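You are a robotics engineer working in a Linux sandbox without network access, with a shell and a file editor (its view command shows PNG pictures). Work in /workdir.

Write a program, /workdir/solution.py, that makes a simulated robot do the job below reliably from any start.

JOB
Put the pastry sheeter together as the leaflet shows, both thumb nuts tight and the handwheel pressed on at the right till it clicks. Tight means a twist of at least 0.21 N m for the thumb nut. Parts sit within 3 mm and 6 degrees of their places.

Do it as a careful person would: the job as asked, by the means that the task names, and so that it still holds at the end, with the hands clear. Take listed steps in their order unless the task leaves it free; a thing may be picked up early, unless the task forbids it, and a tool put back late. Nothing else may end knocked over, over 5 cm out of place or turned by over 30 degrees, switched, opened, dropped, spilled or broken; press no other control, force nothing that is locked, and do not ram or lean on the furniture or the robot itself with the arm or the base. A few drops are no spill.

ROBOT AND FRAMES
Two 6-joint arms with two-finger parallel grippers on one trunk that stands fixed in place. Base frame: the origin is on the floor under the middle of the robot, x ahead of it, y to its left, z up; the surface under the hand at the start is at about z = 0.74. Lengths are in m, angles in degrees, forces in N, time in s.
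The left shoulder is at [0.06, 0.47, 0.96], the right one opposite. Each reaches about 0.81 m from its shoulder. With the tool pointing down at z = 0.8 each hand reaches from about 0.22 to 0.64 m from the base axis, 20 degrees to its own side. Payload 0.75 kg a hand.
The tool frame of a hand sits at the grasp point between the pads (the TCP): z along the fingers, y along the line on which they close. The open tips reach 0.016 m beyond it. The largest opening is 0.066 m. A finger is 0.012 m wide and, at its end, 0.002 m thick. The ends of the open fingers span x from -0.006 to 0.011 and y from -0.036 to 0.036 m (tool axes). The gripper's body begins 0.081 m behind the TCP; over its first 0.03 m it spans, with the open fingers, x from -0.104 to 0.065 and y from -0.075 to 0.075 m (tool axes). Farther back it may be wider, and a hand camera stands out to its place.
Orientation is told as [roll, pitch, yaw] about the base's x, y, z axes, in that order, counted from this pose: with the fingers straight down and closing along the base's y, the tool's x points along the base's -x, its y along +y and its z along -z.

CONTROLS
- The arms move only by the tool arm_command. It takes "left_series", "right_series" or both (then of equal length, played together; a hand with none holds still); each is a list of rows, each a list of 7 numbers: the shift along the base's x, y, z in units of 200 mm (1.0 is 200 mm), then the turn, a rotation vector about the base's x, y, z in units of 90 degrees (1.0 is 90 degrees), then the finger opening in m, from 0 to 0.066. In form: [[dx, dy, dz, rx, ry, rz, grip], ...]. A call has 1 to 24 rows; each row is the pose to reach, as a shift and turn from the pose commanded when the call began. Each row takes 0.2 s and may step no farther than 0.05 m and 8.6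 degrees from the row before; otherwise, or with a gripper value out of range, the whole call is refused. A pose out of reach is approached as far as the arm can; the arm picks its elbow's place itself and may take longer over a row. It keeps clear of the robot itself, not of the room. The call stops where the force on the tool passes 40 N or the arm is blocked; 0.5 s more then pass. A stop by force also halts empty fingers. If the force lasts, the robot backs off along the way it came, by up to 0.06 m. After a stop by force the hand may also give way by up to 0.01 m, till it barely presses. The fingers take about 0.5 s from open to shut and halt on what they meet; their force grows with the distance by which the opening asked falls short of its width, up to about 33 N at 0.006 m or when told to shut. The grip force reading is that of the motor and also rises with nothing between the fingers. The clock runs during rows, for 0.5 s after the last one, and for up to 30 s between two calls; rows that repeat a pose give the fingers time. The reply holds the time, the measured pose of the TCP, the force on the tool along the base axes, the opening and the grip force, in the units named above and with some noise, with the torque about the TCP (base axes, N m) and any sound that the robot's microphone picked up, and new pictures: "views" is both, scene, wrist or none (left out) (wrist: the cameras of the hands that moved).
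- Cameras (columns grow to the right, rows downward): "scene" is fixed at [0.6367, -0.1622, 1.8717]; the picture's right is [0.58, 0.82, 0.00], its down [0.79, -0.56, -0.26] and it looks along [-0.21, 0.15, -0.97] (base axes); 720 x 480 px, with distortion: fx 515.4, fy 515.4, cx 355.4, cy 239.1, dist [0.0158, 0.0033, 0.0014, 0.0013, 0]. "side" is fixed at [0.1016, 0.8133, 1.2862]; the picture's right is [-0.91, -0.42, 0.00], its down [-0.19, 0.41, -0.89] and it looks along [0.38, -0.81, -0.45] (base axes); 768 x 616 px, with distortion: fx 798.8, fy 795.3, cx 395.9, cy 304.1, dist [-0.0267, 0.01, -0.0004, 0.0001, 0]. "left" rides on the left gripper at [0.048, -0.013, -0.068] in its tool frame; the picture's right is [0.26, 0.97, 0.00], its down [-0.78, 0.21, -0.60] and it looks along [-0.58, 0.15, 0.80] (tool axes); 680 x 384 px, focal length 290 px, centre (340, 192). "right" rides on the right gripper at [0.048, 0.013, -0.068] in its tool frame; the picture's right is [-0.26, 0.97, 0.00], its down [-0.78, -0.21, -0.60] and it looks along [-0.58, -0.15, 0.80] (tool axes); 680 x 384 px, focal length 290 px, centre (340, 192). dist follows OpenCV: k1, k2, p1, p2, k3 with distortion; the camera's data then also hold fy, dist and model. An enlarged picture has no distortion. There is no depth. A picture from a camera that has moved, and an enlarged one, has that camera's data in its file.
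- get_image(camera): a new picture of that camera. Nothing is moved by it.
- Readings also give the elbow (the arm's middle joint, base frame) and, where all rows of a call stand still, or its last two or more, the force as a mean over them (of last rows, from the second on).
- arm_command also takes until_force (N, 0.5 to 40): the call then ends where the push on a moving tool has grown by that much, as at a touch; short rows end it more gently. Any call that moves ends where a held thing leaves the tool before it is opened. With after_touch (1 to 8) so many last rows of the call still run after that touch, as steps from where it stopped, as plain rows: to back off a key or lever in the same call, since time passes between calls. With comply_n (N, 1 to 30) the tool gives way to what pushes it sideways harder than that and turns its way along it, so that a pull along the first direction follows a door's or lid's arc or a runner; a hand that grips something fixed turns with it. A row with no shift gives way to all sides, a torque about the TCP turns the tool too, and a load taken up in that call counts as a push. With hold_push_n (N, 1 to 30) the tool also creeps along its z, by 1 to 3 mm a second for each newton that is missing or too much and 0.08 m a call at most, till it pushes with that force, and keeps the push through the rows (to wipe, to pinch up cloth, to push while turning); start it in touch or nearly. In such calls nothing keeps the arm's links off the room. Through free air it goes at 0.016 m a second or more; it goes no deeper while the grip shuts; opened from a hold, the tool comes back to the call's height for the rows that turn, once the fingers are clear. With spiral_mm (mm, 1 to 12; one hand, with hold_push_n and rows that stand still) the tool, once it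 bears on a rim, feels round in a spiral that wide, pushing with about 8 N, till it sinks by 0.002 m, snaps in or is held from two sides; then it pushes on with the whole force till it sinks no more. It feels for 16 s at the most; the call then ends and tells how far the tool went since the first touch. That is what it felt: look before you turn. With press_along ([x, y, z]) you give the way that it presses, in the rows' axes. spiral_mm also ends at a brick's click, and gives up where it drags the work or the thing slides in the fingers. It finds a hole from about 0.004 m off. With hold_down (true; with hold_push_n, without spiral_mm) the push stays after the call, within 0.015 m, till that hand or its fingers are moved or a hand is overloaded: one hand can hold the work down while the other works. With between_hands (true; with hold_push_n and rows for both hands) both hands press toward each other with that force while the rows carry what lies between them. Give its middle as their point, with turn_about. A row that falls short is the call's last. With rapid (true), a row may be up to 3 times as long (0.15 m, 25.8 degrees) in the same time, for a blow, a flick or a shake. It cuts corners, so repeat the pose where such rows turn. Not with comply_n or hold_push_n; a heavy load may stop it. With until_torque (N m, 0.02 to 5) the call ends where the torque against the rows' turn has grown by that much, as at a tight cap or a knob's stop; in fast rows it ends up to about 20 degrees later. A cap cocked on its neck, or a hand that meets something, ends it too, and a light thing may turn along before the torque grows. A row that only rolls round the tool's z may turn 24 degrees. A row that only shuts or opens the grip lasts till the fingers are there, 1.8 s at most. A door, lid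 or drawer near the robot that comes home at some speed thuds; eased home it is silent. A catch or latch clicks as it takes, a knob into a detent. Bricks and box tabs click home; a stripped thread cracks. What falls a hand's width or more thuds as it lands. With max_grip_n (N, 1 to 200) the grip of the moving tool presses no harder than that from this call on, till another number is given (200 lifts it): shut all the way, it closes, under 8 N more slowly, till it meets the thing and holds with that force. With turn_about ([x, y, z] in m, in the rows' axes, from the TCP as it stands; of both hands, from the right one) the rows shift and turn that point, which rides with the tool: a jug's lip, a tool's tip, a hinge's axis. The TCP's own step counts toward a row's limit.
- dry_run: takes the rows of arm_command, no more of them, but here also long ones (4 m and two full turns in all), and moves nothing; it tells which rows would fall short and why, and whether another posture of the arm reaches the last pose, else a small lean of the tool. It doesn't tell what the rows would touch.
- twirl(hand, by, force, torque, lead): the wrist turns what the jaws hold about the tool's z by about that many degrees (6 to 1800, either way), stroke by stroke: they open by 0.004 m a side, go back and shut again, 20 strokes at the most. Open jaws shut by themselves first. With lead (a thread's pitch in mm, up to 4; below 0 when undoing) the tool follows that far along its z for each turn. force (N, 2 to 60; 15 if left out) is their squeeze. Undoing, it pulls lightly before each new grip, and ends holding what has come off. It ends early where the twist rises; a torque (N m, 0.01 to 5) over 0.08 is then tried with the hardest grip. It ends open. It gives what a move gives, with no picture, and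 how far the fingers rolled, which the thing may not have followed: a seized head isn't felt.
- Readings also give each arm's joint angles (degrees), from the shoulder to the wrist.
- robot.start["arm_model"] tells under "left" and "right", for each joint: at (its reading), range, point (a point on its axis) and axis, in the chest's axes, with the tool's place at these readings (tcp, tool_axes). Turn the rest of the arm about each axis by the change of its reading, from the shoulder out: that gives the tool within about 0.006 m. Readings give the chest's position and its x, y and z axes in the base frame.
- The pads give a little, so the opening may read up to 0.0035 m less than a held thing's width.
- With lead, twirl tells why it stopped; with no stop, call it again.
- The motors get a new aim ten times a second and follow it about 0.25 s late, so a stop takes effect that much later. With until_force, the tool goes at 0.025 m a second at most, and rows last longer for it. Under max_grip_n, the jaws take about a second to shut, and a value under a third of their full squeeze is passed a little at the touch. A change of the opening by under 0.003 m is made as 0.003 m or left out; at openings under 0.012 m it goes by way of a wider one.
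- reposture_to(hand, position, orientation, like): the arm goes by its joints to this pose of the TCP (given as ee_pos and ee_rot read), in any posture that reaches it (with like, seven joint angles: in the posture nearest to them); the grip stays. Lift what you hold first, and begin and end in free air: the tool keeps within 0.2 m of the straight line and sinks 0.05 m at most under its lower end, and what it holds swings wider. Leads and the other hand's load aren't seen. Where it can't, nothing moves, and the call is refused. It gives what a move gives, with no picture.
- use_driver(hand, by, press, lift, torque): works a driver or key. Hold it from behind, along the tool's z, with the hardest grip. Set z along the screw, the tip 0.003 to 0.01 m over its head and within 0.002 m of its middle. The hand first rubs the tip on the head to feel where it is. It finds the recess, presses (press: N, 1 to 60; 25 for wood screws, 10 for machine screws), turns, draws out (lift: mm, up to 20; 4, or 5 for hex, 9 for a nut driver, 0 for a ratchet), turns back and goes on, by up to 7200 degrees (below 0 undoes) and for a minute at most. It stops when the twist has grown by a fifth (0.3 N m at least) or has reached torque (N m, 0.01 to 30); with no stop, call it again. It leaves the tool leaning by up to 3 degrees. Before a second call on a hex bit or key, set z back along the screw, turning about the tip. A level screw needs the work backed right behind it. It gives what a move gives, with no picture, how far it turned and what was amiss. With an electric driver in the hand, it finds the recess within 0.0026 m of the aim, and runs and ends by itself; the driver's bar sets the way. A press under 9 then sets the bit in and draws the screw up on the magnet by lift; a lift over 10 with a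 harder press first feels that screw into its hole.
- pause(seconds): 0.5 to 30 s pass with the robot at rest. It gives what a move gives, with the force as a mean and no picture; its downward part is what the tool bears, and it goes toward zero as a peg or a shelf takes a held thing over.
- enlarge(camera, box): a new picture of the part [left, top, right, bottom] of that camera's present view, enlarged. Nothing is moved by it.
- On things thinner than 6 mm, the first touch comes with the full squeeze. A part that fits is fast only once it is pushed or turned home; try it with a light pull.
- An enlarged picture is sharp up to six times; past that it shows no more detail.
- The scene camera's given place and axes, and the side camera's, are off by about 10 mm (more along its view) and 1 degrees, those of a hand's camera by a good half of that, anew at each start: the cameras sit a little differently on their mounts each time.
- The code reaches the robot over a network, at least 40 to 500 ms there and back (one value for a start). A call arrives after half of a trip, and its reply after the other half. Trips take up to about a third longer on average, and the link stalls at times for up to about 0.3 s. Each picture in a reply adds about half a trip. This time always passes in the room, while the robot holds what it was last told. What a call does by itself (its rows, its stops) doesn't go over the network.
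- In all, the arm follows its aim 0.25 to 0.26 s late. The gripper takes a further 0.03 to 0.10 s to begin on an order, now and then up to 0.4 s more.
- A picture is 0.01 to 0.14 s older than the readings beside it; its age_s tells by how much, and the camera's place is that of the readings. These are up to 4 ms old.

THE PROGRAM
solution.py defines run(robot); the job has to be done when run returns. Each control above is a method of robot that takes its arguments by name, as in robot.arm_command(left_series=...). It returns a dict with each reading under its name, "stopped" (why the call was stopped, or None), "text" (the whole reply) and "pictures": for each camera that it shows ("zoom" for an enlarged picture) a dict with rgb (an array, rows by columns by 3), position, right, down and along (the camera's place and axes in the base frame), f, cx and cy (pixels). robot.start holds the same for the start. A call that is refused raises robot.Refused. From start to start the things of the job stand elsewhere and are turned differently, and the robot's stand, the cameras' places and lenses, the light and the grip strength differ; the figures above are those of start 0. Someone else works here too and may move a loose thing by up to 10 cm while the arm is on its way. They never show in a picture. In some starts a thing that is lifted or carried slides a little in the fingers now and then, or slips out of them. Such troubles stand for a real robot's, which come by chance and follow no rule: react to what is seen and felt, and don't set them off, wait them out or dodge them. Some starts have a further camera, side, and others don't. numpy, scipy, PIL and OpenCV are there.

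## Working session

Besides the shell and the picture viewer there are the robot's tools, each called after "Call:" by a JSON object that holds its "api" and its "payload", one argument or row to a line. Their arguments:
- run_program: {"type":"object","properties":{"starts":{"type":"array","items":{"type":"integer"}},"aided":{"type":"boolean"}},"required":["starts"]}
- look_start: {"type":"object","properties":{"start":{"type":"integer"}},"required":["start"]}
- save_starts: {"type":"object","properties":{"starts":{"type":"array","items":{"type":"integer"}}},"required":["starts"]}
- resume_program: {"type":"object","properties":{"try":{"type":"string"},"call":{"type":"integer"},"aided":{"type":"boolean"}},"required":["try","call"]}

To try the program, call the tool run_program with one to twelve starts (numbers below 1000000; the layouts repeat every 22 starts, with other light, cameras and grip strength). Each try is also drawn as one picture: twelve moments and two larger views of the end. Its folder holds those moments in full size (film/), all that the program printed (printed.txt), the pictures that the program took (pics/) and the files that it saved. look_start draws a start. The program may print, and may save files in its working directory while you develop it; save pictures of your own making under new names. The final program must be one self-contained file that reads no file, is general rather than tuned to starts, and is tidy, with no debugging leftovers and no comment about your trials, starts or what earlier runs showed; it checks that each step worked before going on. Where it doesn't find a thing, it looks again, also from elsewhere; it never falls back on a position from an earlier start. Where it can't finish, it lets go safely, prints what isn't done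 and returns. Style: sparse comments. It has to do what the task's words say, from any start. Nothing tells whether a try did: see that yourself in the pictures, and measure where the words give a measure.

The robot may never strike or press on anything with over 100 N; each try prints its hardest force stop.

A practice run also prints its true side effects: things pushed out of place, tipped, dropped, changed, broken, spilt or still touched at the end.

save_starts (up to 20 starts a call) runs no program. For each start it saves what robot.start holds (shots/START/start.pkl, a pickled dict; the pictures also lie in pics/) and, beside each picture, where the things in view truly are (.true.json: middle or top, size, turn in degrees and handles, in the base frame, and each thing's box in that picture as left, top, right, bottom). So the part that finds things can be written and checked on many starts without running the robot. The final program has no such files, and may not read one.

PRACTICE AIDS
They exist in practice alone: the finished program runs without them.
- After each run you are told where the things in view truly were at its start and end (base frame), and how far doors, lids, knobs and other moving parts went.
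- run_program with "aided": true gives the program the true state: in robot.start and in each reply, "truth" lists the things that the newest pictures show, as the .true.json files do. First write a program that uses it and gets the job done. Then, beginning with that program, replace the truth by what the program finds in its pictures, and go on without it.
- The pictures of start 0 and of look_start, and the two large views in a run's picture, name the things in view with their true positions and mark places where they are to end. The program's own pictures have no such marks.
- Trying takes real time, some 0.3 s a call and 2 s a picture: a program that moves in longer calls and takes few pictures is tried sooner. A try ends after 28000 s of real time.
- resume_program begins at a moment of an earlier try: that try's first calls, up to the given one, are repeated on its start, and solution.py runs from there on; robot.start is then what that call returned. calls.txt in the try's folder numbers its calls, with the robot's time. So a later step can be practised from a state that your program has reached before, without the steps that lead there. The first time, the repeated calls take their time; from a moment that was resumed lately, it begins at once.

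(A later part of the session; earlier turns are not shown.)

```bash
cd /workdir; cat src/80_cell.py src/85_plan.py
```

```text
# ---------------------------------------------------------------- the workplace

def around(place, extent):
    return place + np.array(list(itertools.product((-extent, extent), (-extent, extent), (-0.015, 0.02))))


class Workplace:
    """The two arms and what is known of the things on the bench."""

    def __init__(self, robot):
        self.robot, self.kinds, self.parts = robot, make_kinds(), []
        self.seats = make_seats(self.kinds)
        self.scene = self.arms = None

    def set_up(self):
        for name in ('scene', 'side', 'left', 'right'):
            picture = self.robot.start['pictures'].get(name)
            world = picture and find_mat(Shot(camera_pose(picture), [View(picture)]))
            if world is not None:
                break
        else:
            raise Trouble('the mat is not in sight')
        self.scene = inv(world) @ camera_pose(self.robot.start['pictures']['scene'])
        self.arms = [Arm(self.robot, side, inv(world)) for side in ('left', 'right')]
        for arm in self.arms:
            arm.synchronise()
        for arm in self.arms:
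            self.calibrate(arm)
            self.park(arm)

    def fixtures(self):
        return [FRAME, HOLDERS] + [p for p in self.parts if p.seat]

    def bodies(self, *without):
        return [b for b in [FRAME, HOLDERS] + self.parts if b not in without]

    def terrain(self, *without):
        return Terrain(self.bodies(*without) + [MAT, LEAFLET])

    def park(self, arm):
        if not arm.parked:
            arm.travel(arm.PARKED, self.terrain())

    def take_turn(self, arm):
        for other in self.arms:
            if other is not arm:
                self.park(other)

    def viewpoints(self, arm, target, distances, floor, count=1500):
        """Readings at which the hand's camera looks at target past the fingers, well above the level floor."""
        rng = np.random.default_rng(len(arm.model.sightings))
        sight = Rotation.from_euler('zyz', rng.uniform([-180, 0, -180], [180, 58, 180], (count, 3)), True).as_matrix()
        seen_at = np.column_stack([rng.uniform(-0.35, 0.35, count), rng.uniform(-0.38, -0.22, count), np.ones(count)])
        cameras = np.tile(np.eye(4), (count, 1, 1))
        cameras[:, :3, :3] = sight @ DOWN @ Rotation.from_rotvec(np.cross(unit(seen_at), Z)).as_matrix()
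        cameras[:, :3, 3] = target + sight[:, :, 2] * rng.uniform(*distances, (count, 1))
        tools = cameras @ inv(arm.model.mount)
        arm.fix = np.eye(4)
        q, cost = arm.postures(tools)
        terrain, found = self.terrain(), []
        for i in np.argsort(cost)[:min(np.isfinite(cost).sum(), 120)]:
            points = arm.outline(tools[i], WIDE)[::4]
            if points[:, 2].min() > floor and terrain.headroom(points)[-1] > 0.025:
                found.append((q[i], cost[i], cameras[i]))
        return found

    def calibrate(self, arm):
        """Looks at the sheeter's frame from many postures, each time from the least known."""
        landmarks, middle = [FRAME, MAT], 0.07 * Z
        corners = np.array(list(itertools.product((-0.1, 0.1), (-0.11, 0.11), (0, 0.15))))
        for _ in range(14):
            known = len(arm.model.sightings)
            if known >= 7:
                return
            views = self.viewpoints(arm, middle, (0.24, 0.42), 0.24 if known < 2 else 0.19)
            if not views:
                break
            if known < 2:
                views.sort(key=lambda v: v[1] + norm(v[0] - arm.q))
                q = next(v[0] for v in views if norm(v[0] - arm.q) > 0.3)
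            else:
                q = max(views, key=lambda v: np.linalg.slogdet(arm.model.doubt(v[0]))[1] - 0.3 * v[1])[0]
            self.take_turn(arm)
            arm.travel(q, self.terrain())
            arm.sight(arm.shoot(*[corners] * (known > 1)), landmarks, [FRAME], fresh=known < 4)
        if len(arm.model.sightings) < 4:
            raise Trouble(f'the {arm.side} hand does not see the sheeter')

    def missing(self, kind):
        return sum(s.kind is kind for s in self.seats) - sum(p.kind is kind for p in self.parts)

    def overview(self):
        """A shot of the whole bench from the fixed camera, with the arms out of the way."""
        self.take_turn(None)
        shot = Shot(self.scene, [View(self.robot.get_image(camera='scene')['pictures']['scene'])])
        locate_scene(shot, self.bodies())
        shot.views += close_up(self.robot, 'scene', shot, apply(FRAME.T, FRAME.shape.vertices))
        located = fit(shot, [shot], [FRAME, MAT], self.bodies(), 3 * MM, stiffness(0.02, 1 * DEG))
        log(f'overview {located.score:.2f}') #DBG
        keep('overview', shot, [FRAME, MAT], self.bodies()) #DBG
        self.scene = shot.T
        return shot

    def closer(self, shot, camera, points):
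        return Shot(shot.T, shot.views[:1] + close_up(self.robot, camera, shot, points), shot.riders)

    def examine(self, shot, camera, kinds, place, radius, without=None):
        """Takes a closer picture of a place and names the part there, or returns None."""
        closer = self.closer(shot, camera, around(place, max(kind.shape.radius for kind in kinds) + radius))
        found = [identify(closer, kind, place, radius, self.bodies(without)) for kind in kinds]
        _, merit, part = max(found, key=lambda f: f[0])
        keep('examine', closer, [part] if part else [], self.bodies(without)) #DBG
        log(f' examine {camera}', (place / MM).round(), [(k.name, round(float(f[1]), 2)) for k, f in zip(kinds, found)], part and tell(part.T)) #DBG
        return part if merit > 0.5 else None

    def hunt(self, shot, camera, kinds):
        """Adds the missing parts of these kinds that the shot shows."""
        for kind in sorted(kinds, key=lambda k: (k.holder is None, -k.shape.radius)):
            if self.missing(kind) and kind.holder is not None:
                part = Part(kind, kind.holder.copy())
                if self.confirm(self.closer(shot, camera, apply(part.T, part.shape.vertices)), part, 3 * MM) > 0.4:
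                    self.parts.append(part)
            tried = []
            while self.missing(kind) and len(tried) < 5:
                places = (p for p, _ in patches(shot, kind, self.bodies())
                          if all(norm(p - t) > kind.shape.radius * 0.6 for t in tried))
                place = next(places, None)
                if place is None:
                    break
                tried.append(place)
                alike = [k for k in self.kinds.values() if self.missing(k) and k.small and k.colour == kind.colour]
                part = self.examine(shot, camera, alike if kind.small else [kind], place, 0.016 if kind.small else 0.05)
                if part:
                    self.parts.append(part)

    def confirm(self, shot, part, reach):
        """Fits a part that should be about where it was, and returns the merit of that."""
        others = self.bodies(part)
        located = fit(part, [shot], [part], others, reach, resting(part, reach, 4 * DEG), gap=4)
        merit = located.score * tint(shot, part, others)
        log(f' confirm {part.name} {located.score:.2f} {merit:.2f} n {located.count}', tell(part.T)) #DBG
        keep('confirm', shot, [part], others) #DBG
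        return merit


# ---------------------------------------------------------------- choosing grasps

HOVER, REGRASP = 0.045, 7.0
CRAMPED = [np.inf, 5, 1.2, 0.2, 0]


def backed_off(tools):
    """Tool poses drawn back from a grasp, half along the fingers and half upwards."""
    tools = np.array(tools)
    tools[..., :3, 3] += HOVER * unit(Z - tools[..., :3, 2])
    return tools


def room(terrain, T, width):
    """How cramped the open hand is at T and on its way there, and the opening that suits."""
    out = backed_off(T)[:3, 3] - T[:3, 3]
    best = np.inf, 0
    for spare, penalty in ((13 * MM, 0), (6 * MM, 0.7)):
        opening = min(width + spare, WIDE)
        if best[0] > penalty:
            hand = apply(T, hand_points(opening))
            level = terrain.clearance(np.vstack([hand, hand[::2] + 0.25 * out, hand[1::2] + 0.6 * out]))
            if level and terrain.clearance(hand[::2] + out) > 2:
                best = min(best, (CRAMPED[level] + penalty, opening))
    return best


class Station:
    """A pose of a part, and what it costs each arm to hold it there by each grasp.

    The costs leave out the obstacles until refine has been called."""

    def __init__(self, T, turns, grasps, arms, seat=None, askew=0.8):
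        self.grasps, self.arms, self.seat, self.exact = grasps, arms, seat, False
        poses = T @ turns
        tools = poses[:, None] @ np.array([g.T for g in grasps])
        twin, self.index = np.nonzero((tools[..., 2, 2] < -0.25) & (np.abs(tools[..., 2, 1]) < askew))
        tools = tools[twin, self.index]
        floor = 0 if T[2, 3] > 0 and beyond_mat(T[:3, 3])[0] < -0.05 else BENCH
        above = (tools[:, 2, :3] @ HAND_CORNERS.T).min(1) + tools[:, 2, 3] > floor
        self.poses, self.tools, self.index = poses[twin[above]], tools[above], self.index[above]
        stops = [self.tools, backed_off(self.tools)]
        if seat:
            stops[1] = pose(-seat.way * (seat.entry + 0.012)) @ self.tools
            if seat.kind.name == 'thumb nut':
                stops += [T @ pose(R=turn(Z * a * DEG)) @ inv(T) @ self.tools for a in (-20, 20)]
        self.strain = np.full((len(arms), len(self.tools)), np.inf)
        if len(self.tools):
            lean = (np.arccos(np.clip(-self.tools[:, 2, 2], -1, 1)) / (45 * DEG)) ** 2
            for i, arm in enumerate(arms):
                self.strain[i] = arm.postures(np.vstack(stops))[1].reshape(len(stops), -1).max(0)
            self.strain = self.strain * (1 if seat else 0.6) + 0.4 * lean + (seat.awkwardness(self.poses) if seat else 0)
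        self.openings, self.releases = np.zeros((2, len(self.tools)))
        self._tabulate()

    def _tabulate(self):
        self.costs = np.full((len(self.arms), len(self.grasps)), np.inf)
        for costs, strain in zip(self.costs, self.strain):
            np.minimum.at(costs, self.index, strain)

    def refine(self, terrain):
        rises = np.unique(np.array([0.1, 0.5, 1]) * self.seat.drop) if self.seat else [0]
        for k in np.flatnonzero(np.isfinite(self.strain).any(0)):
            best = np.inf
            for rise in rises:
                if best > 100 * rise:
                    T = moved(self.tools[k], -self.seat.way * rise) if rise else self.tools[k]
                    cost, opening = room(terrain, T, self.grasps[self.index[k]].width)
                    if cost + 100 * rise < best:
                        best, self.openings[k], self.releases[k] = cost + 100 * rise, opening, rise
            for strain, arm in zip(self.strain, self.arms):
                strain[k] += best if terrain.clearance(arm.forearm(self.tools[k])) == 4 else np.inf
        self.exact = True
        self._tabulate()
        return self

    def hold(self, arm, grasp):
        k = np.where(self.index == grasp, self.strain[arm], np.inf).argmin()
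        return Hold(self.poses[k], self.openings[k], self.releases[k], self.seat)


class Hold:
    """Where a part is taken or left, how wide the fingers open there, and how early they let go."""

    def __init__(self, T, opening, release, seat):
        self.T, self.opening, self.release, self.seat = T, opening, release, seat


class Move:
    def __init__(self, arm, grasp, start, end, cost):
        self.arm, self.grasp, self.start, self.end, self.cost = arm, grasp, start, end, cost


def set_down_poses(place, part):
    """Poses in which the part can be left on free stretches of the mat, where both arms get near."""
    kind, cell = part.kind, 5
    free = Terrain(place.bodies(part) + [LEAFLET]).heights[1, ::cell, ::cell] < 0
    spare = cv2.distanceTransform(free.astype(np.uint8), cv2.DIST_L2, 5) * cell * MM
    xy = (np.mgrid[:free.shape[0], :free.shape[1]].transpose(1, 2, 0) * cell + CORNER) * MM
    inside = np.minimum(xy - np.array([MAT_X[0], MAT_Y[0]]) * MM, np.array([MAT_X[1], MAT_Y[1]]) * MM - xy).min(-1)
    spare[inside < (0.006 if kind.small else -0.02)] = 0
    far = np.array([norm(xy - apply(arm.model.base, arm.chain.points[1])[:2], axis=-1) for arm in place.arms])
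    rests = kind.rests[:3] if kind.small else kind.rests[:1] if part.T[2, 2] > 0.5 else kind.rests[::2]
    for heading in [h for rest in rests for h in kind.headings(rest, 12)]:
        foot = np.zeros((61, 61), np.uint8)
        foot[tuple(np.round(apply(heading, kind.skin)[:, :2] / (cell * MM)).astype(int).T + 30)] = 1
        gap = np.minimum(cv2.erode(spare, foot), 0.045)
        vacant = (gap > 0.009) & (inside > 0.02)
        for rating, count, apart in ((far.max(0) - 2 * gap, 7, 0.035), (np.abs(far - 0.5).min(0) - 3 * gap, 4, 0.12)):
            for _ in range(count):
                if vacant.any():
                    spot = xy[vacant][rating[vacant].argmin()]
                    vacant &= norm(xy - spot, axis=-1) > apart
                    yield pose([*spot, 0]) @ heading


def plan(place, part, seat, holder=None):
    """The next move that brings the part towards its seat, by way of the mat if need be.

    With a holder the part is in that arm's hand already."""
    kind, arms, terrain = part.kind, place.arms, place.terrain(part)
    grasps = kind.grasps + ([Grasp(inv(holder.load.T), holder.width, 0)] if holder else [])
    grip = np.array([g.cost for g in grasps])
    goal = Station(seat.T, seat.turns, grasps, arms, seat).refine(terrain)
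    if holder:
        start, first = None, np.full(goal.costs.shape, np.inf)
        first[arms.index(holder), -1] = 0
    else:
        start = Station(part.T, kind.twins, grasps, arms).refine(terrain)
        first = start.costs + grip + np.array([[part.failures.get((arm.side, g), 0) for g in grasps] for arm in arms])
    spots = []
    if (first + goal.costs).min() > first.min() + (grip + goal.costs).min() + REGRASP and np.isfinite(first).any():
        spots = [Station(T, kind.twins, grasps, arms, askew=0.2) for T in set_down_poses(place, part)]
    while True:
        tables = np.array([s.costs for s in spots] + [np.full(first.shape, np.inf)])
        to_go, lying = [goal.costs], []
        for _ in range(3):
            lying.append((tables + grip + to_go[-1]).min((1, 2)) + REGRASP)
            to_go.append(np.minimum(to_go[-1], (tables + lying[-1][:, None, None]).min(0)))
        total = first + to_go[-1]
        if np.isinf(total.min()):
            raise Trouble(f'no grasp takes the {kind.name} to its place')
        arm, grasp = held = np.unravel_index(total.argmin(), total.shape)
        route = []
        for k in (2, 1, 0):
            if to_go[k + 1][held] < to_go[k][held]:
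                spot = (tables[:, held[0], held[1]] + lying[k]).argmin()
                route.append(spots[spot])
                held = np.unravel_index((tables[spot] + grip + to_go[k]).argmin(), total.shape)
        if all(s.exact for s in route):
            move = Move(arms[arm], grasps[grasp], start and start.hold(arm, grasp), (route + [goal])[0].hold(arm, grasp), total.min())
            log(f' plan {seat.label}: {move.arm.side} g{grasp} w{move.grasp.width/MM:.0f} cost {move.cost:.1f} via {len(route)}', #DBG
                'tilt', [round(np.degrees(np.arccos(-(h.T @ move.grasp.T)[2, 2]))) for h in (move.start, move.end) if h], #DBG
                f'open {move.end.opening/MM:.0f} rel {move.end.release/MM:.0f}', tell(move.end.T) if route else '') #DBG
            return move
        for spot in route:
            if not spot.exact:
                spot.refine(terrain)
```

```bash
cd /workdir; cat src/90_job.py; for f in dev/core.py dev/harness.py dev/x_go.py dev/x_res.py dev/x_par.py dev/mk.sh dev/lv.sh dev/mv.py dev/show.py dev/t_plan.py; do echo "#### $f"; cat $f; done
```

```text
# ---------------------------------------------------------------- the job

class Job(Workplace):

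    def filled(self, seat):
        return any(p.seat is seat for p in self.parts)

    def loose(self, kind):
        return [p for p in self.parts if p.kind is kind and not p.seat]

    def find(self, kind):
        """Looks for a loose part of this kind, first from the fixed camera and then from the hands."""
        self.hunt(self.overview(), 'scene', self.kinds.values())
        if not self.loose(kind):
            raise Trouble(f'no {kind.name} is in sight')

    def recheck(self, arm, part):
        """Looks at a loose part from close by, and finds it again if it has moved a little."""
        kind, place = part.kind, part.centre
        shot = arm.shoot(around(place, min(kind.shape.radius, 0.06) + 0.006))
        others = self.bodies(part)
        located = search(part, [shot], [part], others, resting(part, 3 * MM, 3 * DEG, 2 * MM), 0.8 * MM, 800, 2, 4)
        merit, rank = appraise(shot, part, located, others)
        log(f' recheck {part.name} {located.score:.2f} {merit:.2f} n {located.count}', tell(part.T), 'by', (part.centre - place) / MM) #DBG
        if merit < 0.6 or kind.small:
            other = identify(shot, kind, place, 0.016 if kind.small else 0.04, others)
            log(f'   identify {other[1]:.2f} rank {other[0]:.2f} vs {rank:.2f}', other[2] and tell(other[2].T)) #DBG
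            if other[0] > 1.03 * rank:
                merit, part.T = other[1], other[2].T
        keep('recheck', shot, [part], others) #DBG
        if merit < 0.42:
            self.parts.remove(part)
            raise Trouble(f'the {kind.name} is no longer where it was')

    def approach(self, part, seat):
        """Brings a hand near the part, with a plan that suits the part's true pose."""
        move = plan(self, part, seat)
        for _ in range(4):
            self.take_turn(move.arm)
            move.arm.go(backed_off(move.start.T @ move.grasp.T), self.terrain(), move.start.opening)
            self.recheck(move.arm, part)
            T, angle = part.kind.likeness(part.T, move.start.T)
            shift = norm(offset(T @ move.grasp.T, move.start.T @ move.grasp.T)[:3])
            if angle < 12 * DEG and shift < 8 * MM:
                cramped, move.start.opening = room(self.terrain(part), T @ move.grasp.T, move.grasp.width)
                if cramped < 3 or shift < 2 * MM and np.isfinite(cramped):
                    move.start.T = T
                    return move
            move = plan(self, part, seat)
        raise Trouble(f'the {part.name} keeps eluding the hand')

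    def pick(self, part, move):
        arm, T = move.arm, move.start.T @ move.grasp.T
        arm.line(moved(T, 0.7 * offset(backed_off(T), T)), moved(T, 1.0 * MM * Z), grip=move.start.opening)
        miss = arm.reach(T, 2.2 * MM, 4)
        log(f' at grasp', offset(arm.tool, T) / UNITS) #DBG
        if miss < 3.5 * MM:
            arm.set_grip(0)
        log(f' shut {arm.opening/MM:.1f} of {move.grasp.width/MM:.1f} force', arm.reply[arm.side + '_gripper_force'], offset(arm.tool, T) / UNITS) #DBG
        if miss >= 3.5 * MM or not max(move.grasp.width - 4.5 * MM, 0.4 * MM) < arm.opening < move.grasp.width + 2.5 * MM:
            part.failures[arm.side, move.grasp] = part.failures.get((arm.side, move.grasp), 0) + 3
            arm.set_grip(max(move.start.opening, min(arm.opening + 6 * MM, WIDE)))
            arm.line(backed_off(T))
            raise Trouble(f'the fingers missed the {part.name}')
        self.parts.remove(part)
        load = inv(arm.tool) @ move.start.T
        load[1, 3] -= (inv(arm.tool) @ T)[1, 3]
        arm.take(Part(part.kind, load), move.grasp.width)
        arm.line(moved(arm.tool, 0.04 * Z), free=False)
        self.feel(arm, arm.shoot(arm.load_box()))

    def feel(self, arm, shot, settled=False):
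        """Finds how the part sits between the fingers."""
        tool = shot.T @ inv(arm.model.mount)
        part, bare = Part(arm.load.kind, tool @ arm.load.T), Shot(shot.T, shot.views, shot.riders[:1])
        start = part.T
        best = None
        for scale in (0.4, 1, 4)[not settled:]:
            part.T = start
            spread = stiffness(np.array([2.5, 0.7 / scale, 2.5]) * MM * scale, np.array([2, 5 * scale, 2]) * DEG, tool[:3, :3])
            prior = hinged(part.T, apply(tool, 0.01 * Z), spread)
            located = search(part, [bare], [part], self.bodies(), prior, 0.7 * MM * scale ** 0.5, int(600 * scale ** 0.7), 2, 4)
            if best is None or located.score > best.score + 0.05:
                best = located
            if best.score > 0.6:
                break
        part.T = best.T
        log(f' feel {best.score:.2f} n {best.count} scale {scale}', offset(inv(tool) @ best.T, arm.load.T) / UNITS, 'sd', np.sqrt(np.diag(np.linalg.inv(best.information))) / UNITS) #DBG
        keep('feel', bare, [part], self.bodies()) #DBG
        if best.score < 0.3:
            raise Trouble(f'the {part.name} cannot be made out in the hand')
        arm.load.T = inv(tool) @ best.T
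        shot.riders = arm.riders()

    def let_go(self, arm, opening):
        """Opens the fingers and draws the hand back. Returns the part."""
        part = Part(arm.load.kind, arm.tool @ arm.load.T)
        here = arm.tool
        arm.line(here, free=False)
        arm.set_grip(opening)
        arm.take(None, 0)
        self.parts.append(part)
        arm.line(backed_off(here), free=False)
        return part

    def set_down(self, arm, hold):
        T = hold.T @ inv(arm.load.T)
        arm.go(moved(T, 0.025 * Z), self.terrain())
        self.feel(arm, arm.shoot(arm.load_box()), True)
        T = hold.T @ inv(arm.load.T)
        arm.reach(moved(T, 6 * MM * Z), 1.5 * MM, 2)
        arm.line(moved(T, -4 * MM * Z), pace=0.004, free=False)
        log(' set down', offset(arm.tool, T) / UNITS) #DBG
        part = self.let_go(arm, hold.opening)
        part.T = pose(part.T[:3, 3] * [1, 1, 0] + hold.T[2, 3] * Z, hold.T[:3, :3])

    def align(self, arm, hold):
        """Measures the sheeter and the held part in one shot."""
        part = apply(arm.tool @ arm.load.T, arm.load.shape.vertices)
        shot = arm.shoot(np.vstack([arm.load_box(), arm.load_box() + hold.seat.way * 0.03]))
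        self.feel(arm, shot, True)
        if not arm.sight(shot, [FRAME], self.bodies()):
            raise Trouble('the sheeter cannot be made out from the hand')

    def insert(self, arm, hold):
        seat = hold.seat

        def tool(height):
            return pose(-seat.way * height) @ hold.T @ inv(arm.load.T)

        def height():
            return (hold.T[:3, 3] - apply(arm.tool, arm.load.T[:3, 3])) @ seat.way

        def error(): #DBG
            return offset(arm.tool @ arm.load.T, hold.T) / UNITS #DBG

        arm.go(tool(seat.entry + 0.014), self.terrain())
        inside = max(seat.entry - 7 * MM, hold.release - 3 * MM)
        for attempt in range(10):
            if attempt % 2 == 0:
                self.align(arm, hold)
            arm.line(tool(seat.entry + 6 * MM))
            log('  above', error()) #DBG
            arm.line(tool(inside), pace=0.004, free=False)
            log('  peck ', error()) #DBG
            if height() < seat.entry - 2.5 * MM:
                break
            arm.line(tool(seat.entry + 12 * MM), free=False)
        else:
            raise Trouble(f'the {seat.label} does not enter')
        for push in (0, 5, 12, 20):
            arm.line(tool(hold.release - push * MM), pace=0.008, free=False)
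            log('  down ', push, error()) #DBG
            if height() < hold.release + 1.5 * MM:
                break
        part = self.let_go(arm, hold.opening)
        part.T, part.seat = seat.T.copy(), seat
        self.inspect(arm, part)

    def inspect(self, arm, part):
        seat = part.seat
        shot = arm.shoot(apply(part.T, part.shape.vertices))
        arm.sight(shot, [FRAME], self.bodies())
        others = self.bodies(part)
        located = search(part, [shot], [part], others, stiffness([1 * MM, 1 * MM, 3 * MM], 2 * DEG), 0.7 * MM, 600, 2, 4)
        log(f' inspect {seat.label} {located.score:.2f} n {located.count}', offset(part.T, seat.T) / UNITS) #DBG
        keep('inspect', shot, [part], others) #DBG

    def advance(self, seat):
        arm = next((a for a in self.arms if a.load), None)
        if arm is None:
            if not self.loose(seat.kind):
                self.find(seat.kind)
            part = max(self.loose(seat.kind), key=lambda p: p.centre[1])
            move = self.approach(part, seat)
            self.pick(part, move)
            arm = move.arm
        move = plan(self, arm.load, seat, arm)
        (self.insert if move.end.seat else self.set_down)(arm, move.end)

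    def recover(self):
        for arm in self.arms:
            if not arm.parked:
                arm.synchronise()

    def assemble(self, last=None):
        for seat in self.seats[:last]:
            for _ in range(8):
                if self.filled(seat):
                    break
                log('==', seat.label) #DBG
                try:
                    self.advance(seat)
                except Trouble as trouble:
                    log('TROUBLE', trouble) #DBG
                    self.recover()
                checkpoint(self) #DBG
#### dev/core.py
import glob,sys,pickle,time,json
sys.path.insert(0,'/workdir'); sys.path.insert(0,'/workdir/dev')
for _f in sorted(glob.glob('/workdir/src/*.py')):
    exec(compile(open(_f).read(),_f,'exec'))
from sheet import sheet
np.set_printoptions(suppress=True,precision=2,linewidth=170)
def load(run,name='log.pkl'): return pickle.load(open(f'/workdir/runs/{run}/{name}','rb'))
def draw(shot,view,bodies,others=(),up=1,gap=3,gamma=0.8,crop=None,reach=0.6*MM):
    im=(255*(view.rgb[...,::-1]/255.)**gamma).astype(np.uint8)
    im=cv2.resize(im,None,fx=up,fy=up,interpolation=cv2.INTER_CUBIC)
    one=Shot(shot.T,[view],shot.riders); allp=[]
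    for b in bodies:
        P,t=one.visible(view,b,others,gap)
        if not len(P): continue
        m=Matches(one,view,b,P,t,reach); s=m.support(); allp.append(m.uv)
        for (u,v),q in zip((m.uv+0.5)*up-0.5,s):
            cv2.circle(im,(int(round(u*16)),int(round(v*16))),int(8*up**.5),(0,255,0) if q>0.4 else (255,0,255),-1,cv2.LINE_AA,4)
    if crop is not None and allp:
        p=np.vstack(allp)*up; lo=np.maximum(p.min(0)-crop,0).astype(int); hi=(p.max(0)+crop).astype(int)
        im=im[lo[1]:hi[1],lo[0]:hi[0]]
    return im
from truth import truth
def start(s): return pickle.load(open(f'/workdir/shots/{s}/start.pkl','rb'))
def true_world(things):
    g=[t for t in things if t['name']=='finger guard'][0]; R=turn(Z*(g['yaw']+90)*DEG)
    return pose(np.r_[g['centre'][:2],0.755]+R@X*0.170,R)
_K={}
def kinds():
    if not _K: _K.update(make_kinds())
    return _K
def unpack(e):
    name,T,margin,corners=e
    if corners is not None:
        s=Shape()
        for c in corners: s.solid(c/MM)
        return Body(s.done(),T,name,margin)
    if name in kinds(): return Part(kinds()[name],T)
    return {'frame':FRAME,'mat':MAT,'holders':HOLDERS,'leaflet':LEAFLET}[name]
def kept(run,n):
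    d=pickle.load(open(sorted(glob.glob(f'/workdir/runs/{run}*/keep/{n:03d}.pkl'),key=len)[0],'rb'))
    vs=[View(dict(rgb=cv2.imdecode(j,1)[...,::-1].copy(),f=f,cx=c[0]+.5,cy=c[1]+.5)) for j,f,c in d['views']]
    return Shot(d['T'],vs,[unpack(e) for e in d['riders']]),[unpack(e) for e in d['bodies']],[unpack(e) for e in d['others']]
#### dev/harness.py
import traceback
class Rec:
    def __init__(self, robot):
        self.__dict__.update(r=robot, start=robot.start, Refused=robot.Refused, calls=0, last=robot.start)
    def __getattr__(self, name):
        f = getattr(self.r, name)
        def call(**k):
            self.calls += 1
            out = f(**k)
            if 'time' in out and 'left_ee_pos' in out: self.last = out
            if 'ound' in out.get('text', '') or out.get('stopped'):
                log('   !', name, out.get('stopped'), [l for l in out.get('text', '').split('\n') if 'ound' in l])
            return out
        return call
def harness(body):
    def run(robot):
        cv2.setNumThreads(1)
        robot = Rec(robot); DEV.update(on=True, robot=robot)
        try: body(robot)
        except Exception:
            log(traceback.format_exc()); print(traceback.format_exc()[-500:])
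        import resource; log('END cpu', round(time.process_time()), 'rss', resource.getrusage(0).ru_maxrss>>10)
    return run
ARM_STATE = ('q', 'aim', 'grip', 'squeeze', 'sag', 'band', 'unsure', 'fix', 'width', 'opening')
def slim(start):
    s = {k: v for k, v in start.items() if k != 'pictures'}
    s['pictures'] = {n: {k: v for k, v in p.items() if k != 'rgb'} for n, p in start['pictures'].items()}
    return s
def save_state(job):
    r = DEV['robot']
    d = dict(start=slim(r.start), scene=job.scene, calls=r.calls,
             parts=[(p.name, p.T, job.seats.index(p.seat) if p.seat else None) for p in job.parts],
             arms=[dict({k: getattr(a, k) for k in ARM_STATE}, base0=a.model.base0, x=a.model.x, cov=a.model.covariance,
                        sightings=a.model.sightings, load=a.load and (a.load.name, a.load.T)) for a in job.arms])
    pickle.dump(d, open(f'ck_{r.calls}.pkl', 'wb')); log('checkpoint', r.calls)
def restore(robot, run, call):
    import glob
    d = pickle.load(open(sorted(glob.glob(f'/workdir/runs/{run}*/ck_{call}.pkl'), key=len)[0], 'rb'))
    robot.start, robot.calls = d['start'], d['calls']
    job = Job(robot); job.scene = d['scene']; job.arms = []
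    for name, T, seat in d['parts']:
        p = Part(job.kinds[name], T); p.seat = None if seat is None else job.seats[seat]; job.parts.append(p)
    for side, s in zip(('left', 'right'), d['arms']):
        a = Arm(robot, side, s['base0']); job.arms.append(a)
        for k in ARM_STATE: setattr(a, k, s[k])
        a.model._use(s['x']); a.model.covariance, a.model.sightings = s['cov'], s['sightings']
        a.load = s['load'] and Part(job.kinds[s['load'][0]], s['load'][1])
    return job
#### dev/x_go.py
@harness
def run(robot):
    job = Job(robot)
    job.set_up()
    job.hunt(job.overview(), 'scene', job.kinds.values())
    checkpoint(job)
    job.assemble(LAST)
#### dev/x_res.py
@harness
def run(robot):
    job = restore(robot, RUN, CALL)
    job.assemble(LAST)
#### dev/x_par.py
LAST=13
#### dev/mk.sh
#!/bin/bash
# mk.sh extra files... -> solution.py (dev build)
cd /workdir; (echo 'import os; os.environ.setdefault("OPENBLAS_NUM_THREADS","1")'; cat src/*.py dev/harness.py "$@") > solution.py; python3 -m py_compile solution.py
#### dev/lv.sh
#!/bin/bash
# lv.sh run from to : log lines between two calls
awk -v a=$2 -v b=$3 '{ if (match($0,/ c[0-9]+ k/)) { c=substr($0,RSTART+2,RLENGTH-4)+0; if (c>=a && c<=b) print } }' /workdir/runs/$1/log.txt | sed 's/ sd \[.*//; s/^\[ *[0-9]* /[/; s/  */ /g' | grep -v "${4:-checkpoint}" | cut -c1-${5:-140}
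#### dev/mv.py
import pickle,sys,glob,numpy as np
np.set_printoptions(suppress=True,precision=2,linewidth=200,floatmode='fixed',sign=' ')
D=np.pi/180
def moves(run):
    out=[]
    with open(sorted(glob.glob(f'/workdir/runs/{run}*/moves.pkl'),key=len)[0],'rb') as f:
        while True:
            try: out.append(pickle.load(f))
            except EOFError: return out
if __name__=='__main__':
    a,b=(int(v) for v in sys.argv[2:4]) if len(sys.argv)>2 else (0,1e9)
    for m in moves(sys.argv[1]):
        if a<=m['call']<=b:
            print(m['call'],m['side'][0],'F' if m['free'] else 'c',(m['load'] or '-')[:3].ljust(3),''.join('-0+'[int(w)+1] for w in m['ways']),'d',((m['path'][-1]-m['before'])/D)[:3],'q-aim',(m['q']-m['aims'][-1])/D,'err',((m['q']-m['path'][-1])/D)[:3],'mm',m['miss'][:3]*1e3)
#### dev/show.py
# show.py cols width run:n[:view[:crop]] ...
from core import *
ims=[];lab=[]
for a in sys.argv[3:]:
    r=a.split(':'); sh,b,o=kept(r[0],int(r[1])); v=sh.views[int(r[2]) if len(r)>2 and r[2] else -1]
    ims.append(draw(sh,v,b,o+b,crop=int(r[3]) if len(r)>3 else None,gap=7,up=1.5)); lab.append(a)
sheet(ims,'/workdir/v/a.png',int(sys.argv[1]),int(sys.argv[2]),lab)
#### dev/t_plan.py
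from core import *
K=kinds()
class Stub:
    def __init__(s,st): s.start=st
def world(s):
    st=start(s); tr=truth(s); W=true_world(tr); w=Workplace.__new__(Workplace)
    w.kinds=K; w.seats=make_seats(K); w.parts=[]; w.arms=[Arm(Stub(st),side,inv(W)) for side in('left','right')]
    for t in tr:
        k=K[t['name']]; c=apply(inv(W),t['centre']); yaw=(t['yaw']-90)*DEG-turn_vector(W[:3,:3])[2]
        if k.holder is not None: T=k.holder
        else:
            h=t['foot_top_z'][1]-t['foot_top_z'][0]; r=0
            if t['tilt']>150: r=2
            elif t['tilt']>40: r=1 if (h<0.023 or 'nut' in k.name) else 2
            T=pose(c*[1,1,0],turn(Z*yaw))@k.rests[r]
            T=min(settle(k,T),key=lambda T:abs(apply(T,k.shape.centre)[2]-c[2]))
        w.parts.append(Part(k,T))
    return w
if __name__=='__main__':
  for s in map(int,sys.argv[1:]):
    w=world(s); out=[]; t0=time.time()
    for seat in w.seats:
        loose=[p for p in w.parts if p.kind is seat.kind and not p.seat]; part=max(loose,key=lambda p:p.centre[1]); txt=''
        try:
            for i in range(4):
                m=plan(w,part,seat); part.T=m.end.T
                if i==0: c=m.cost
                txt+=m.arm.side[0].upper()
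                if m.end.seat: break
            txt+=f'{c:.0f}/{np.degrees(np.arccos(-(m.end.T@m.grasp.T)[2,2])):.0f}'
        except Trouble as e: txt+='FAIL'
        part.T=seat.T; part.seat=seat; out.append(txt)
    print(s,' '.join(out),f'{time.time()-t0:.0f}s',flush=True)
```

```bash
cd /workdir; ls -lt v | head -50; ls runs/019_start7 | head -50; ls runs/019_start7/keep | wc -l; ls shots/0 shots/0/pics; cat shots/0/pics/*scene*.true.json | head -c 3000
```

```text
total 3148
-rw-r--r-- 1 agent agent 1294913 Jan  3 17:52 a.png
-rw-r--r-- 1 agent agent 1922326 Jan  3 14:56 b.png
calls.txt
ck_103.pkl
ck_113.pkl
ck_122.pkl
ck_132.pkl
ck_140.pkl
ck_162.pkl
ck_184.pkl
ck_207.pkl
ck_238.pkl
ck_252.pkl
ck_263.pkl
ck_274.pkl
ck_285.pkl
ck_297.pkl
ck_308.pkl
ck_319.pkl
ck_330.pkl
ck_347.pkl
ck_368.pkl
ck_381.pkl
ck_385.pkl
ck_402.pkl
ck_413.pkl
ck_424.pkl
ck_458.pkl
ck_480.pkl
ck_500.pkl
ck_537.pkl
ck_551.pkl
ck_554.pkl
ck_557.pkl
ck_560.pkl
ck_563.pkl
ck_566.pkl
ck_569.pkl
ck_572.pkl
ck_68.pkl
ck_78.pkl
ck_85.pkl
ck_94.pkl
film.png
keep
log.txt
moves.pkl
printed.txt
solution.py
152
shots/0:
pics
start.pkl

shots/0/pics:
000_left.json
000_left.png
000_left.true.json
000_right.json
000_right.png
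000_right.true.json
000_scene.json
000_scene.png
000_scene.true.json
000_side.json
000_side.png
000_side.true.json
{"time_s": 0.0, "things": [{"name": "flour pan", "centre": [0.354, -0.331, 0.763], "size": [0.15, 0.045, 0.016], "yaw": -101.0, "tilt": 0, "foot_top_z": [0.755, 0.771], "box": [177, 293, 250, 340]}, {"name": "lower bearing", "centre": [0.407, 0.236, 0.768], "size": [0.021, 0.034, 0.027], "yaw": -177.0, "tilt": 0, "foot_top_z": [0.755, 0.781], "box": [426, 178, 444, 197]}, {"name": "lower bearing", "centre": [0.351, 0.204, 0.768], "size": [0.021, 0.034, 0.027], "yaw": -1.0, "tilt": 0, "foot_top_z": [0.755, 0.781], "box": [400, 168, 418, 186]}, {"name": "gap block", "centre": [0.431, 0.154, 0.775], "size": [0.021, 0.034, 0.041], "yaw": 113.0, "tilt": 0, "foot_top_z": [0.755, 0.796], "box": [403, 205, 423, 224]}, {"name": "gap block", "centre": [0.521, 0.404, 0.775], "size": [0.021, 0.034, 0.041], "yaw": -32.0, "tilt": 0, "foot_top_z": [0.755, 0.796], "box": [514, 176, 536, 191]}, {"name": "top block", "centre": [0.498, 0.126, 0.768], "size": [0.021, 0.034, 0.027], "yaw": -110.0, "tilt": 0, "foot_top_z": [0.755, 0.782], "box": [414, 236, 429, 255]}, {"name": "top block", "centre": [0.426, 0.355, 0.768], "size": [0.021, 0.034, 0.027], "yaw": 93.0, "tilt": 0, "foot_top_z": [0.755, 0.782], "box": [471, 155, 490, 176]}, {"name": "steel roller", "centre": [0.563, 0.251, 0.777], "size": [0.038, 0.038, 0.217], "yaw": -11.0, "tilt": 90, "foot_top_z": [0.756, 0.798], "box": [440, 214, 529, 257]}, {"name": "wooden roller", "centre": [0.643, 0.243, 0.777], "size": [0.038, 0.038, 0.2], "yaw": -11.0, "tilt": 90, "foot_top_z": [0.756, 0.798], "box": [464, 245, 547, 288]}, {"name": "dough table", "centre": [0.439, -0.317, 0.766], "size": [0.178, 0.056, 0.023], "yaw": -101.0,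 "tilt": 0, "foot_top_z": [0.755, 0.778], "box": [199, 319, 281, 370]}, {"name": "dough table", "centre": [0.487, -0.439, 0.766], "size": [0.178, 0.056, 0.023], "yaw": -102.0, "tilt": 0, "foot_top_z": [0.755, 0.778], "box": [160, 373, 246, 427]}, {"name": "finger guard", "centre": [0.331, 0.011, 0.777], "size": [0.159, 0.003, 0.045], "yaw": -101.0, "tilt": 0, "foot_top_z": [0.755, 0.8], "box": [303, 199, 368, 234]}, {"name": "bridge plate", "centre": [0.482, 0.276, 0.777], "size": [0.192, 0.06, 0.028], "yaw": -101.0, "tilt": 0, "foot_top_z": [0.763, 0.791], "box": [425, 175, 513, 232]}, {"name": "thumb nut", "centre": [0.282, -0.286, 0.764], "size": [0.029, 0.029, 0.018], "yaw": -101.0, "tilt": 0, "foot_top_z": [0.755, 0.773], "box": [206, 270, 221, 284]}, {"name": "thumb nut", "centre": [0.354, -0.45, 0.749], "size": [0.029, 0.029, 0.018], "yaw": 172.0, "tilt": 0, "foot_top_z": [0.74, 0.758], "box": [161, 343, 176, 357]}, {"name": "handwheel", "centre": [0.314, -0.188, 0.793], "size": [0.076, 0.076, 0.047], "yaw": -11.0, "tilt": 90, "foot_top_z": [0.753, 0.833], "box": [250, 242, 269, 280]}]}
```

View /workdir/start0/pics/000_side.png

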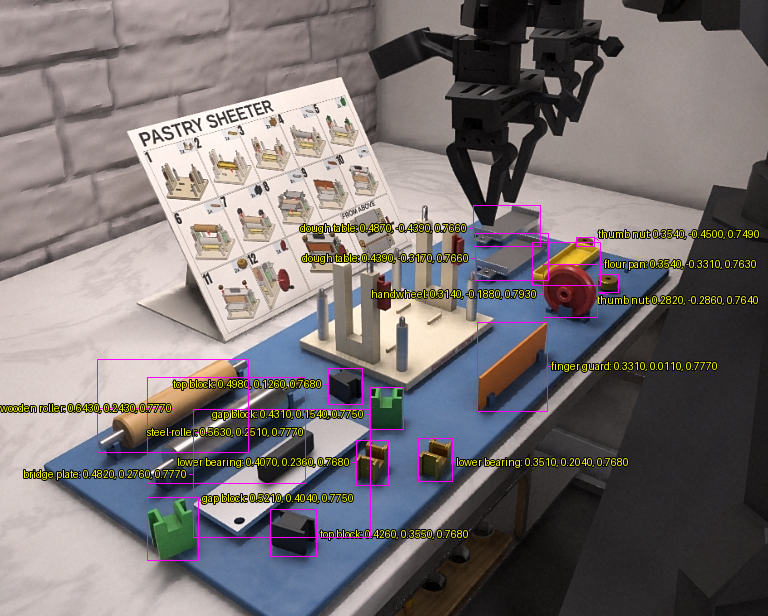

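```bash
cd /workdir; dev/lv.sh 019_start7 500 556; echo; dev/lv.sh 019_start0 546 580
```

```text
[c500 k122] sight right wrong 0.5 score 0.83 n 493 [ 0.98 -0.46 -0.06 -0.03 0.2 -0.08]
[c500 k123] inspect front dough table 0.78 n 1122 [ 0.1 0.21 0.13 0.23 0.04 -0.24]
[c500 k124] == finger guard
[c500 k124] plan finger guard: right g6 w3 cost 0.3 via 0 tilt [14, 15] open 16 rel 1 
[c503 k124] recheck finger guard 0.92 0.92 n 299 p=[-170.4 2.3 22.4] r=[-0.5 0. 0.1] by [-1.81 2.29 0.29]
[c505 k125] at grasp [ 1.33 -0.38 -0.25 0.09 -0.33 0.13]
[c506 k125] shut 2.0 of 3.1 force 30.8 [ 0.3 -0.94 -1.36 -0.11 -0.14 0.18]
[c508 k125] feel 0.91 n 149 scale 1 [-0.07 -0.31 0.01 -0.16 -0.43 -0.16]
[c508 k126] plan finger guard: right g70 w3 cost 0.4 via 0 tilt [15] open 16 rel 1 
[c510 k126] feel 0.91 n 144 scale 0.4 [-0.19 -0.11 0.4 -0.05 -0.69 -0.13]
[c510 k127] sight right wrong 0.6 score 0.60 n 48 [ 0.03 -0.05 -0.02 -0.02 -0. -0. ]
[c511 k128] above [ 1.85 -0.33 42.06 0. -0.09 -0.36]
[c512 k128] peck [ 1.73 1.66 34.91 0.79 -0.49 -0.11]
[c514 k128] above [-0.17 0.21 41.82 0.3 -0.2 0.2 ]
[c515 k128] peck [ 1.58 1.81 34.97 0.6 -0.49 0.2 ]
[c517 k128] feel 0.90 n 156 scale 0.4 [-0.22 -0.06 0.47 0.12 -0.59 0.18]
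[c517 k129] sight right wrong 0.6 score 0.59 n 51 [-0.02 -0.18 0.12 -0.04 0.01 -0.05]
[c518 k130] above [ 0.79 0.48 42.45 0.18 0.07 0.04]
[c519 k130] peck [ 1.82 1.37 34.39 0.38 -0.23 0.03]
[c521 k130] above [ 1.85 -0.52 42.11 -0.02 -0.32 0.13]
[c522 k130] peck [ 1.54 0.93 34.52 0.57 -0.32 -0. ]
[c524 k130] feel 0.90 n 152 scale 0.4 [-0.17 -0.07 0.34 -0.07 -0.44 0.1 ]
[c524 k131] sight right wrong 0.6 score 0.63 n 56 [ 0.14 -0.04 0.04 -0.06 0.03 -0.1 ]
[c525 k132] above [ 1.3 -0.31 41.46 0.02 -0.06 0.13]
[c526 k132] peck [ 1.38 0.5 33.85 0.51 -0.35 -0.18]
[c528 k132] above [-0.15 0.69 40. 0.22 0.04 -0.15]
[c529 k132] peck [-0.05 0.12 29.28 0.11 0.04 -0.27]
[c530 k132] down 0 [ 0.23 3.51 9.77 1.09 -0.37 -0.24]
[c531 k132] down 5 [ 0.46 3.53 9.59 1.19 -0.56 -0.01]
[c532 k132] down 12 [ 0.56 3.57 9.32 1.38 -0.85 -0. ]
[c533 k132] down 20 [ 0.98 3.79 9.11 1.88 -1.14 -0.01]
[c537 k132] sight right wrong 0.6 score 0.75 n 227 [ 0.25 0.08 0.01 -0.08 0.04 0.04]
[c537 k133] inspect finger guard 0.82 n 312 [ 0.57 -1.21 13.01 -6.5 0.21 -0.37]
[c537 k134] == bridge plate
[c537 k134] plan bridge plate: left g31 w14 cost 1.3 via 0 tilt [30, 30] open 27 rel 1 
[c540 k134] recheck bridge plate 0.86 0.86 n 412 p=[-75.1 289.6 8.8] r=[ 0. -0.2 0. ] by [-0.2 0.23 1.69]
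[c544 k135] at grasp [-0.39 0.82 -0.67 0.14 0.08 -0.55]
[c545 k135] shut 13.5 of 14.0 force 30.6 [-0.49 0.92 -0.97 0.14 0.08 -0.55]
[c547 k135] feel 0.81 n 406 scale 1 [-0.14 0.19 0.43 0.27 -0.23 0.34]
[c547 k136] plan bridge plate: left g36 w14 cost 0.7 via 0 tilt [30] open 27 rel 1 
[c550 k136] feel 0.62 n 391 scale 0.4 [-3.01 0.36 2.39 -1.2 -2.79 0.06]
[c550 k137] sight left wrong 0.6 score 0.17 n 2 [ 0. -0.06 0.03 -0.02 -0. -0. ]
[c550 k138] TROUBLE the sheeter cannot be made out from the hand
[c551 k138] == bridge plate
[c551 k138] plan bridge plate: left g36 w14 cost 0.5 via 0 tilt [33] open 27 rel 1 
[c553 k138] feel 0.63 n 400 scale 0.4 [-0.02 -0.1 -0.07 0.12 0.11 0.24]
[c553 k139] sight left wrong 0.6 score 0.24 n 5 [-0.08 -0. -0. -0. 0.02 -0.01]
[c553 k140] TROUBLE the sheeter cannot be made out from the hand
[c554 k140] == bridge plate
[c554 k140] plan bridge plate: left g36 w14 cost 0.5 via 0 tilt [33] open 27 rel 1 
[c556 k140] feel 0.62 n 401 scale 0.4 [-0.11 0.13 0.12 -0.1 -0.06 -0.22]
[c556 k141] sight left wrong 0.6 score 0.09 n 1 [ 0.14 0.07 0. 0.02 -0.04 0.02]
[c556 k142] TROUBLE the sheeter cannot be made out from the hand

[c546 k153] sight right wrong 0.6 score 0.76 n 451 [ 1.69 -0.77 0.34 0.05 0.34 0.18]
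[c546 k154] inspect front dough table 0.83 n 1107 [-0.04 0.76 0.27 0.07 0.33 -0.48]
[c546 k155] == finger guard
[c546 k155] plan finger guard: right g23 w3 cost 0.8 via 0 tilt [30, 30] open 16 rel 1 
[c548 k155] recheck finger guard 0.92 0.92 n 246 p=[-169.8 0.6 22.1] r=[ 0.1 0.3 -0. ] by [0.39 0.42 1.03]
[c550 k156] at grasp [-1.23 -1.12 -0.79 -0.1 0.23 0.34]
[c551 k156] shut 2.0 of 3.1 force 33.2 [-0.84 -1.57 -0.9 -0.2 0.05 0.34]
[c554 k156] feel 0.89 n 285 scale 1 [-1.01 0.39 -2. 0.75 0.38 -0.7 ]
[c554 k157] plan finger guard: right g70 w3 cost 0.3 via 0 tilt [30] open 16 rel 1 
[c556 k157] feel 0.85 n 237 scale 0.4 [-0.19 0.11 0.04 -0.58 -0.81 -0.15]
[c556 k158] sight right wrong 0.5 score 0.74 n 108 [-0.02 -0.9 0. -0.13 -0.01 -0.03]
[c557 k159] above [-0.1 3.07 43.41 0.49 -0.14 -0.15]
[c558 k159] peck [ 1.64 1.84 37.31 1.2 -0.3 -0.4 ]
[c560 k159] above [-1.01 -0.4 40.63 -0.22 0.1 0. ]
[c561 k159] peck [ 0.38 -0.16 33.94 0.6 -0.23 -0.04]
[c563 k159] feel 0.88 n 241 scale 0.4 [ 0.52 0.23 -0.64 0.1 3.05 -0.16]
[c563 k160] sight right wrong 0.5 score 0.72 n 178 [-0.03 -0.91 0.4 -0.11 -0.04 0.02]
[c564 k161] above [-0.38 0.43 43.31 0.19 -0.08 0.04]
[c565 k161] peck [ 0.43 1.82 34.42 0.79 -0.14 -0.27]
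[c567 k161] above [-1.06 1.45 39.97 0.19 0.18 0.19]
[c568 k161] peck [ 0.71 1.18 32.84 0.79 0.02 -0.27]
[c569 k161] down 0 [ 0.87 1.85 13.53 1.1 -0.4 -0.32]
[c570 k161] down 5 [ 0.94 2.02 7.07 1.2 -0.23 -0.23]
[c571 k161] down 12 [ 1.69 3.29 7. 1.6 -0.47 -0.5 ]
[c572 k161] down 20 [ 1.76 4.58 6.92 2.31 -0.53 -0.48]
[c577 k161] sight right wrong 0.5 score 0.74 n 326 [ 0.49 -0.88 0.75 -0.08 0.02 0.13]
[c577 k162] inspect finger guard 0.33 n 400 [-1.91 0.12 4. -0.01 0.96 2.18]
[c577 k163] == bridge plate
[c577 k163] plan bridge plate: left g1 w14 cost 2.5 via 0 tilt [60, 60] open 27 rel 1 
[c580 k163] recheck bridge plate 0.82 0.82 n 497 p=[-75.3 288.7 8.9] r=[-0.1 0. 0. ] by [ 0.02 -1.15 1.5 ]
```

```bash
cd /workdir/dev; export OMP_NUM_THREADS=1; python3 show.py 2 800 019_start7:133:0 019_start7:133:1 019_start0:162:0 019_start0:162:1 019_start7:123:1 019_start0:153:1
```

```text
Traceback (most recent call last):
  File "/workdir/dev/show.py", line 5, in <module>
    r=a.split(':'); sh,b,o=kept(r[0],int(r[1])); v=sh.views[int(r[2]) if len(r)>2 and r[2] else -1]
                                                   ~~~~~~~~^^^^^^^^^^^^^^^^^^^^^^^^^^^^^^^^^^^^^^^^
IndexError: list index out of range
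```

View /workdir/v/a.png

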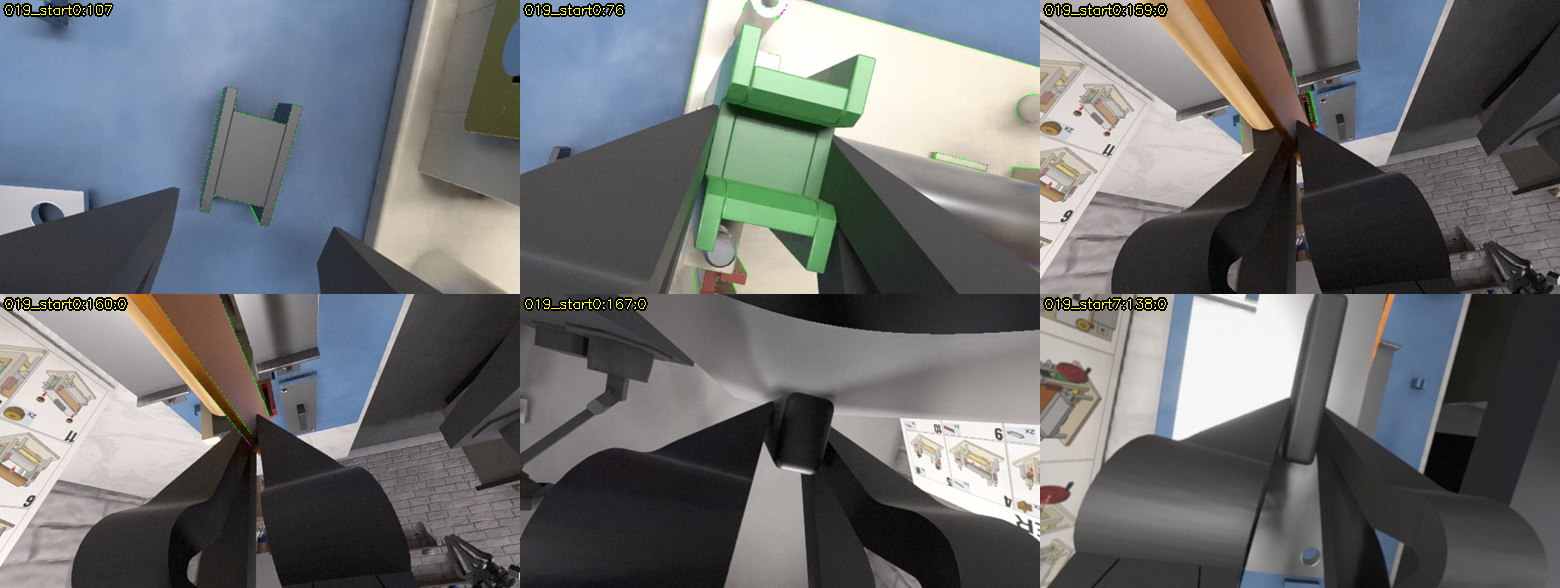

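```bash
cd /workdir/dev; export OMP_NUM_THREADS=1; python3 show.py 2 900 019_start7:133:0 019_start0:162:0 019_start7:123 019_start0:153
```

```text
(no output)
```

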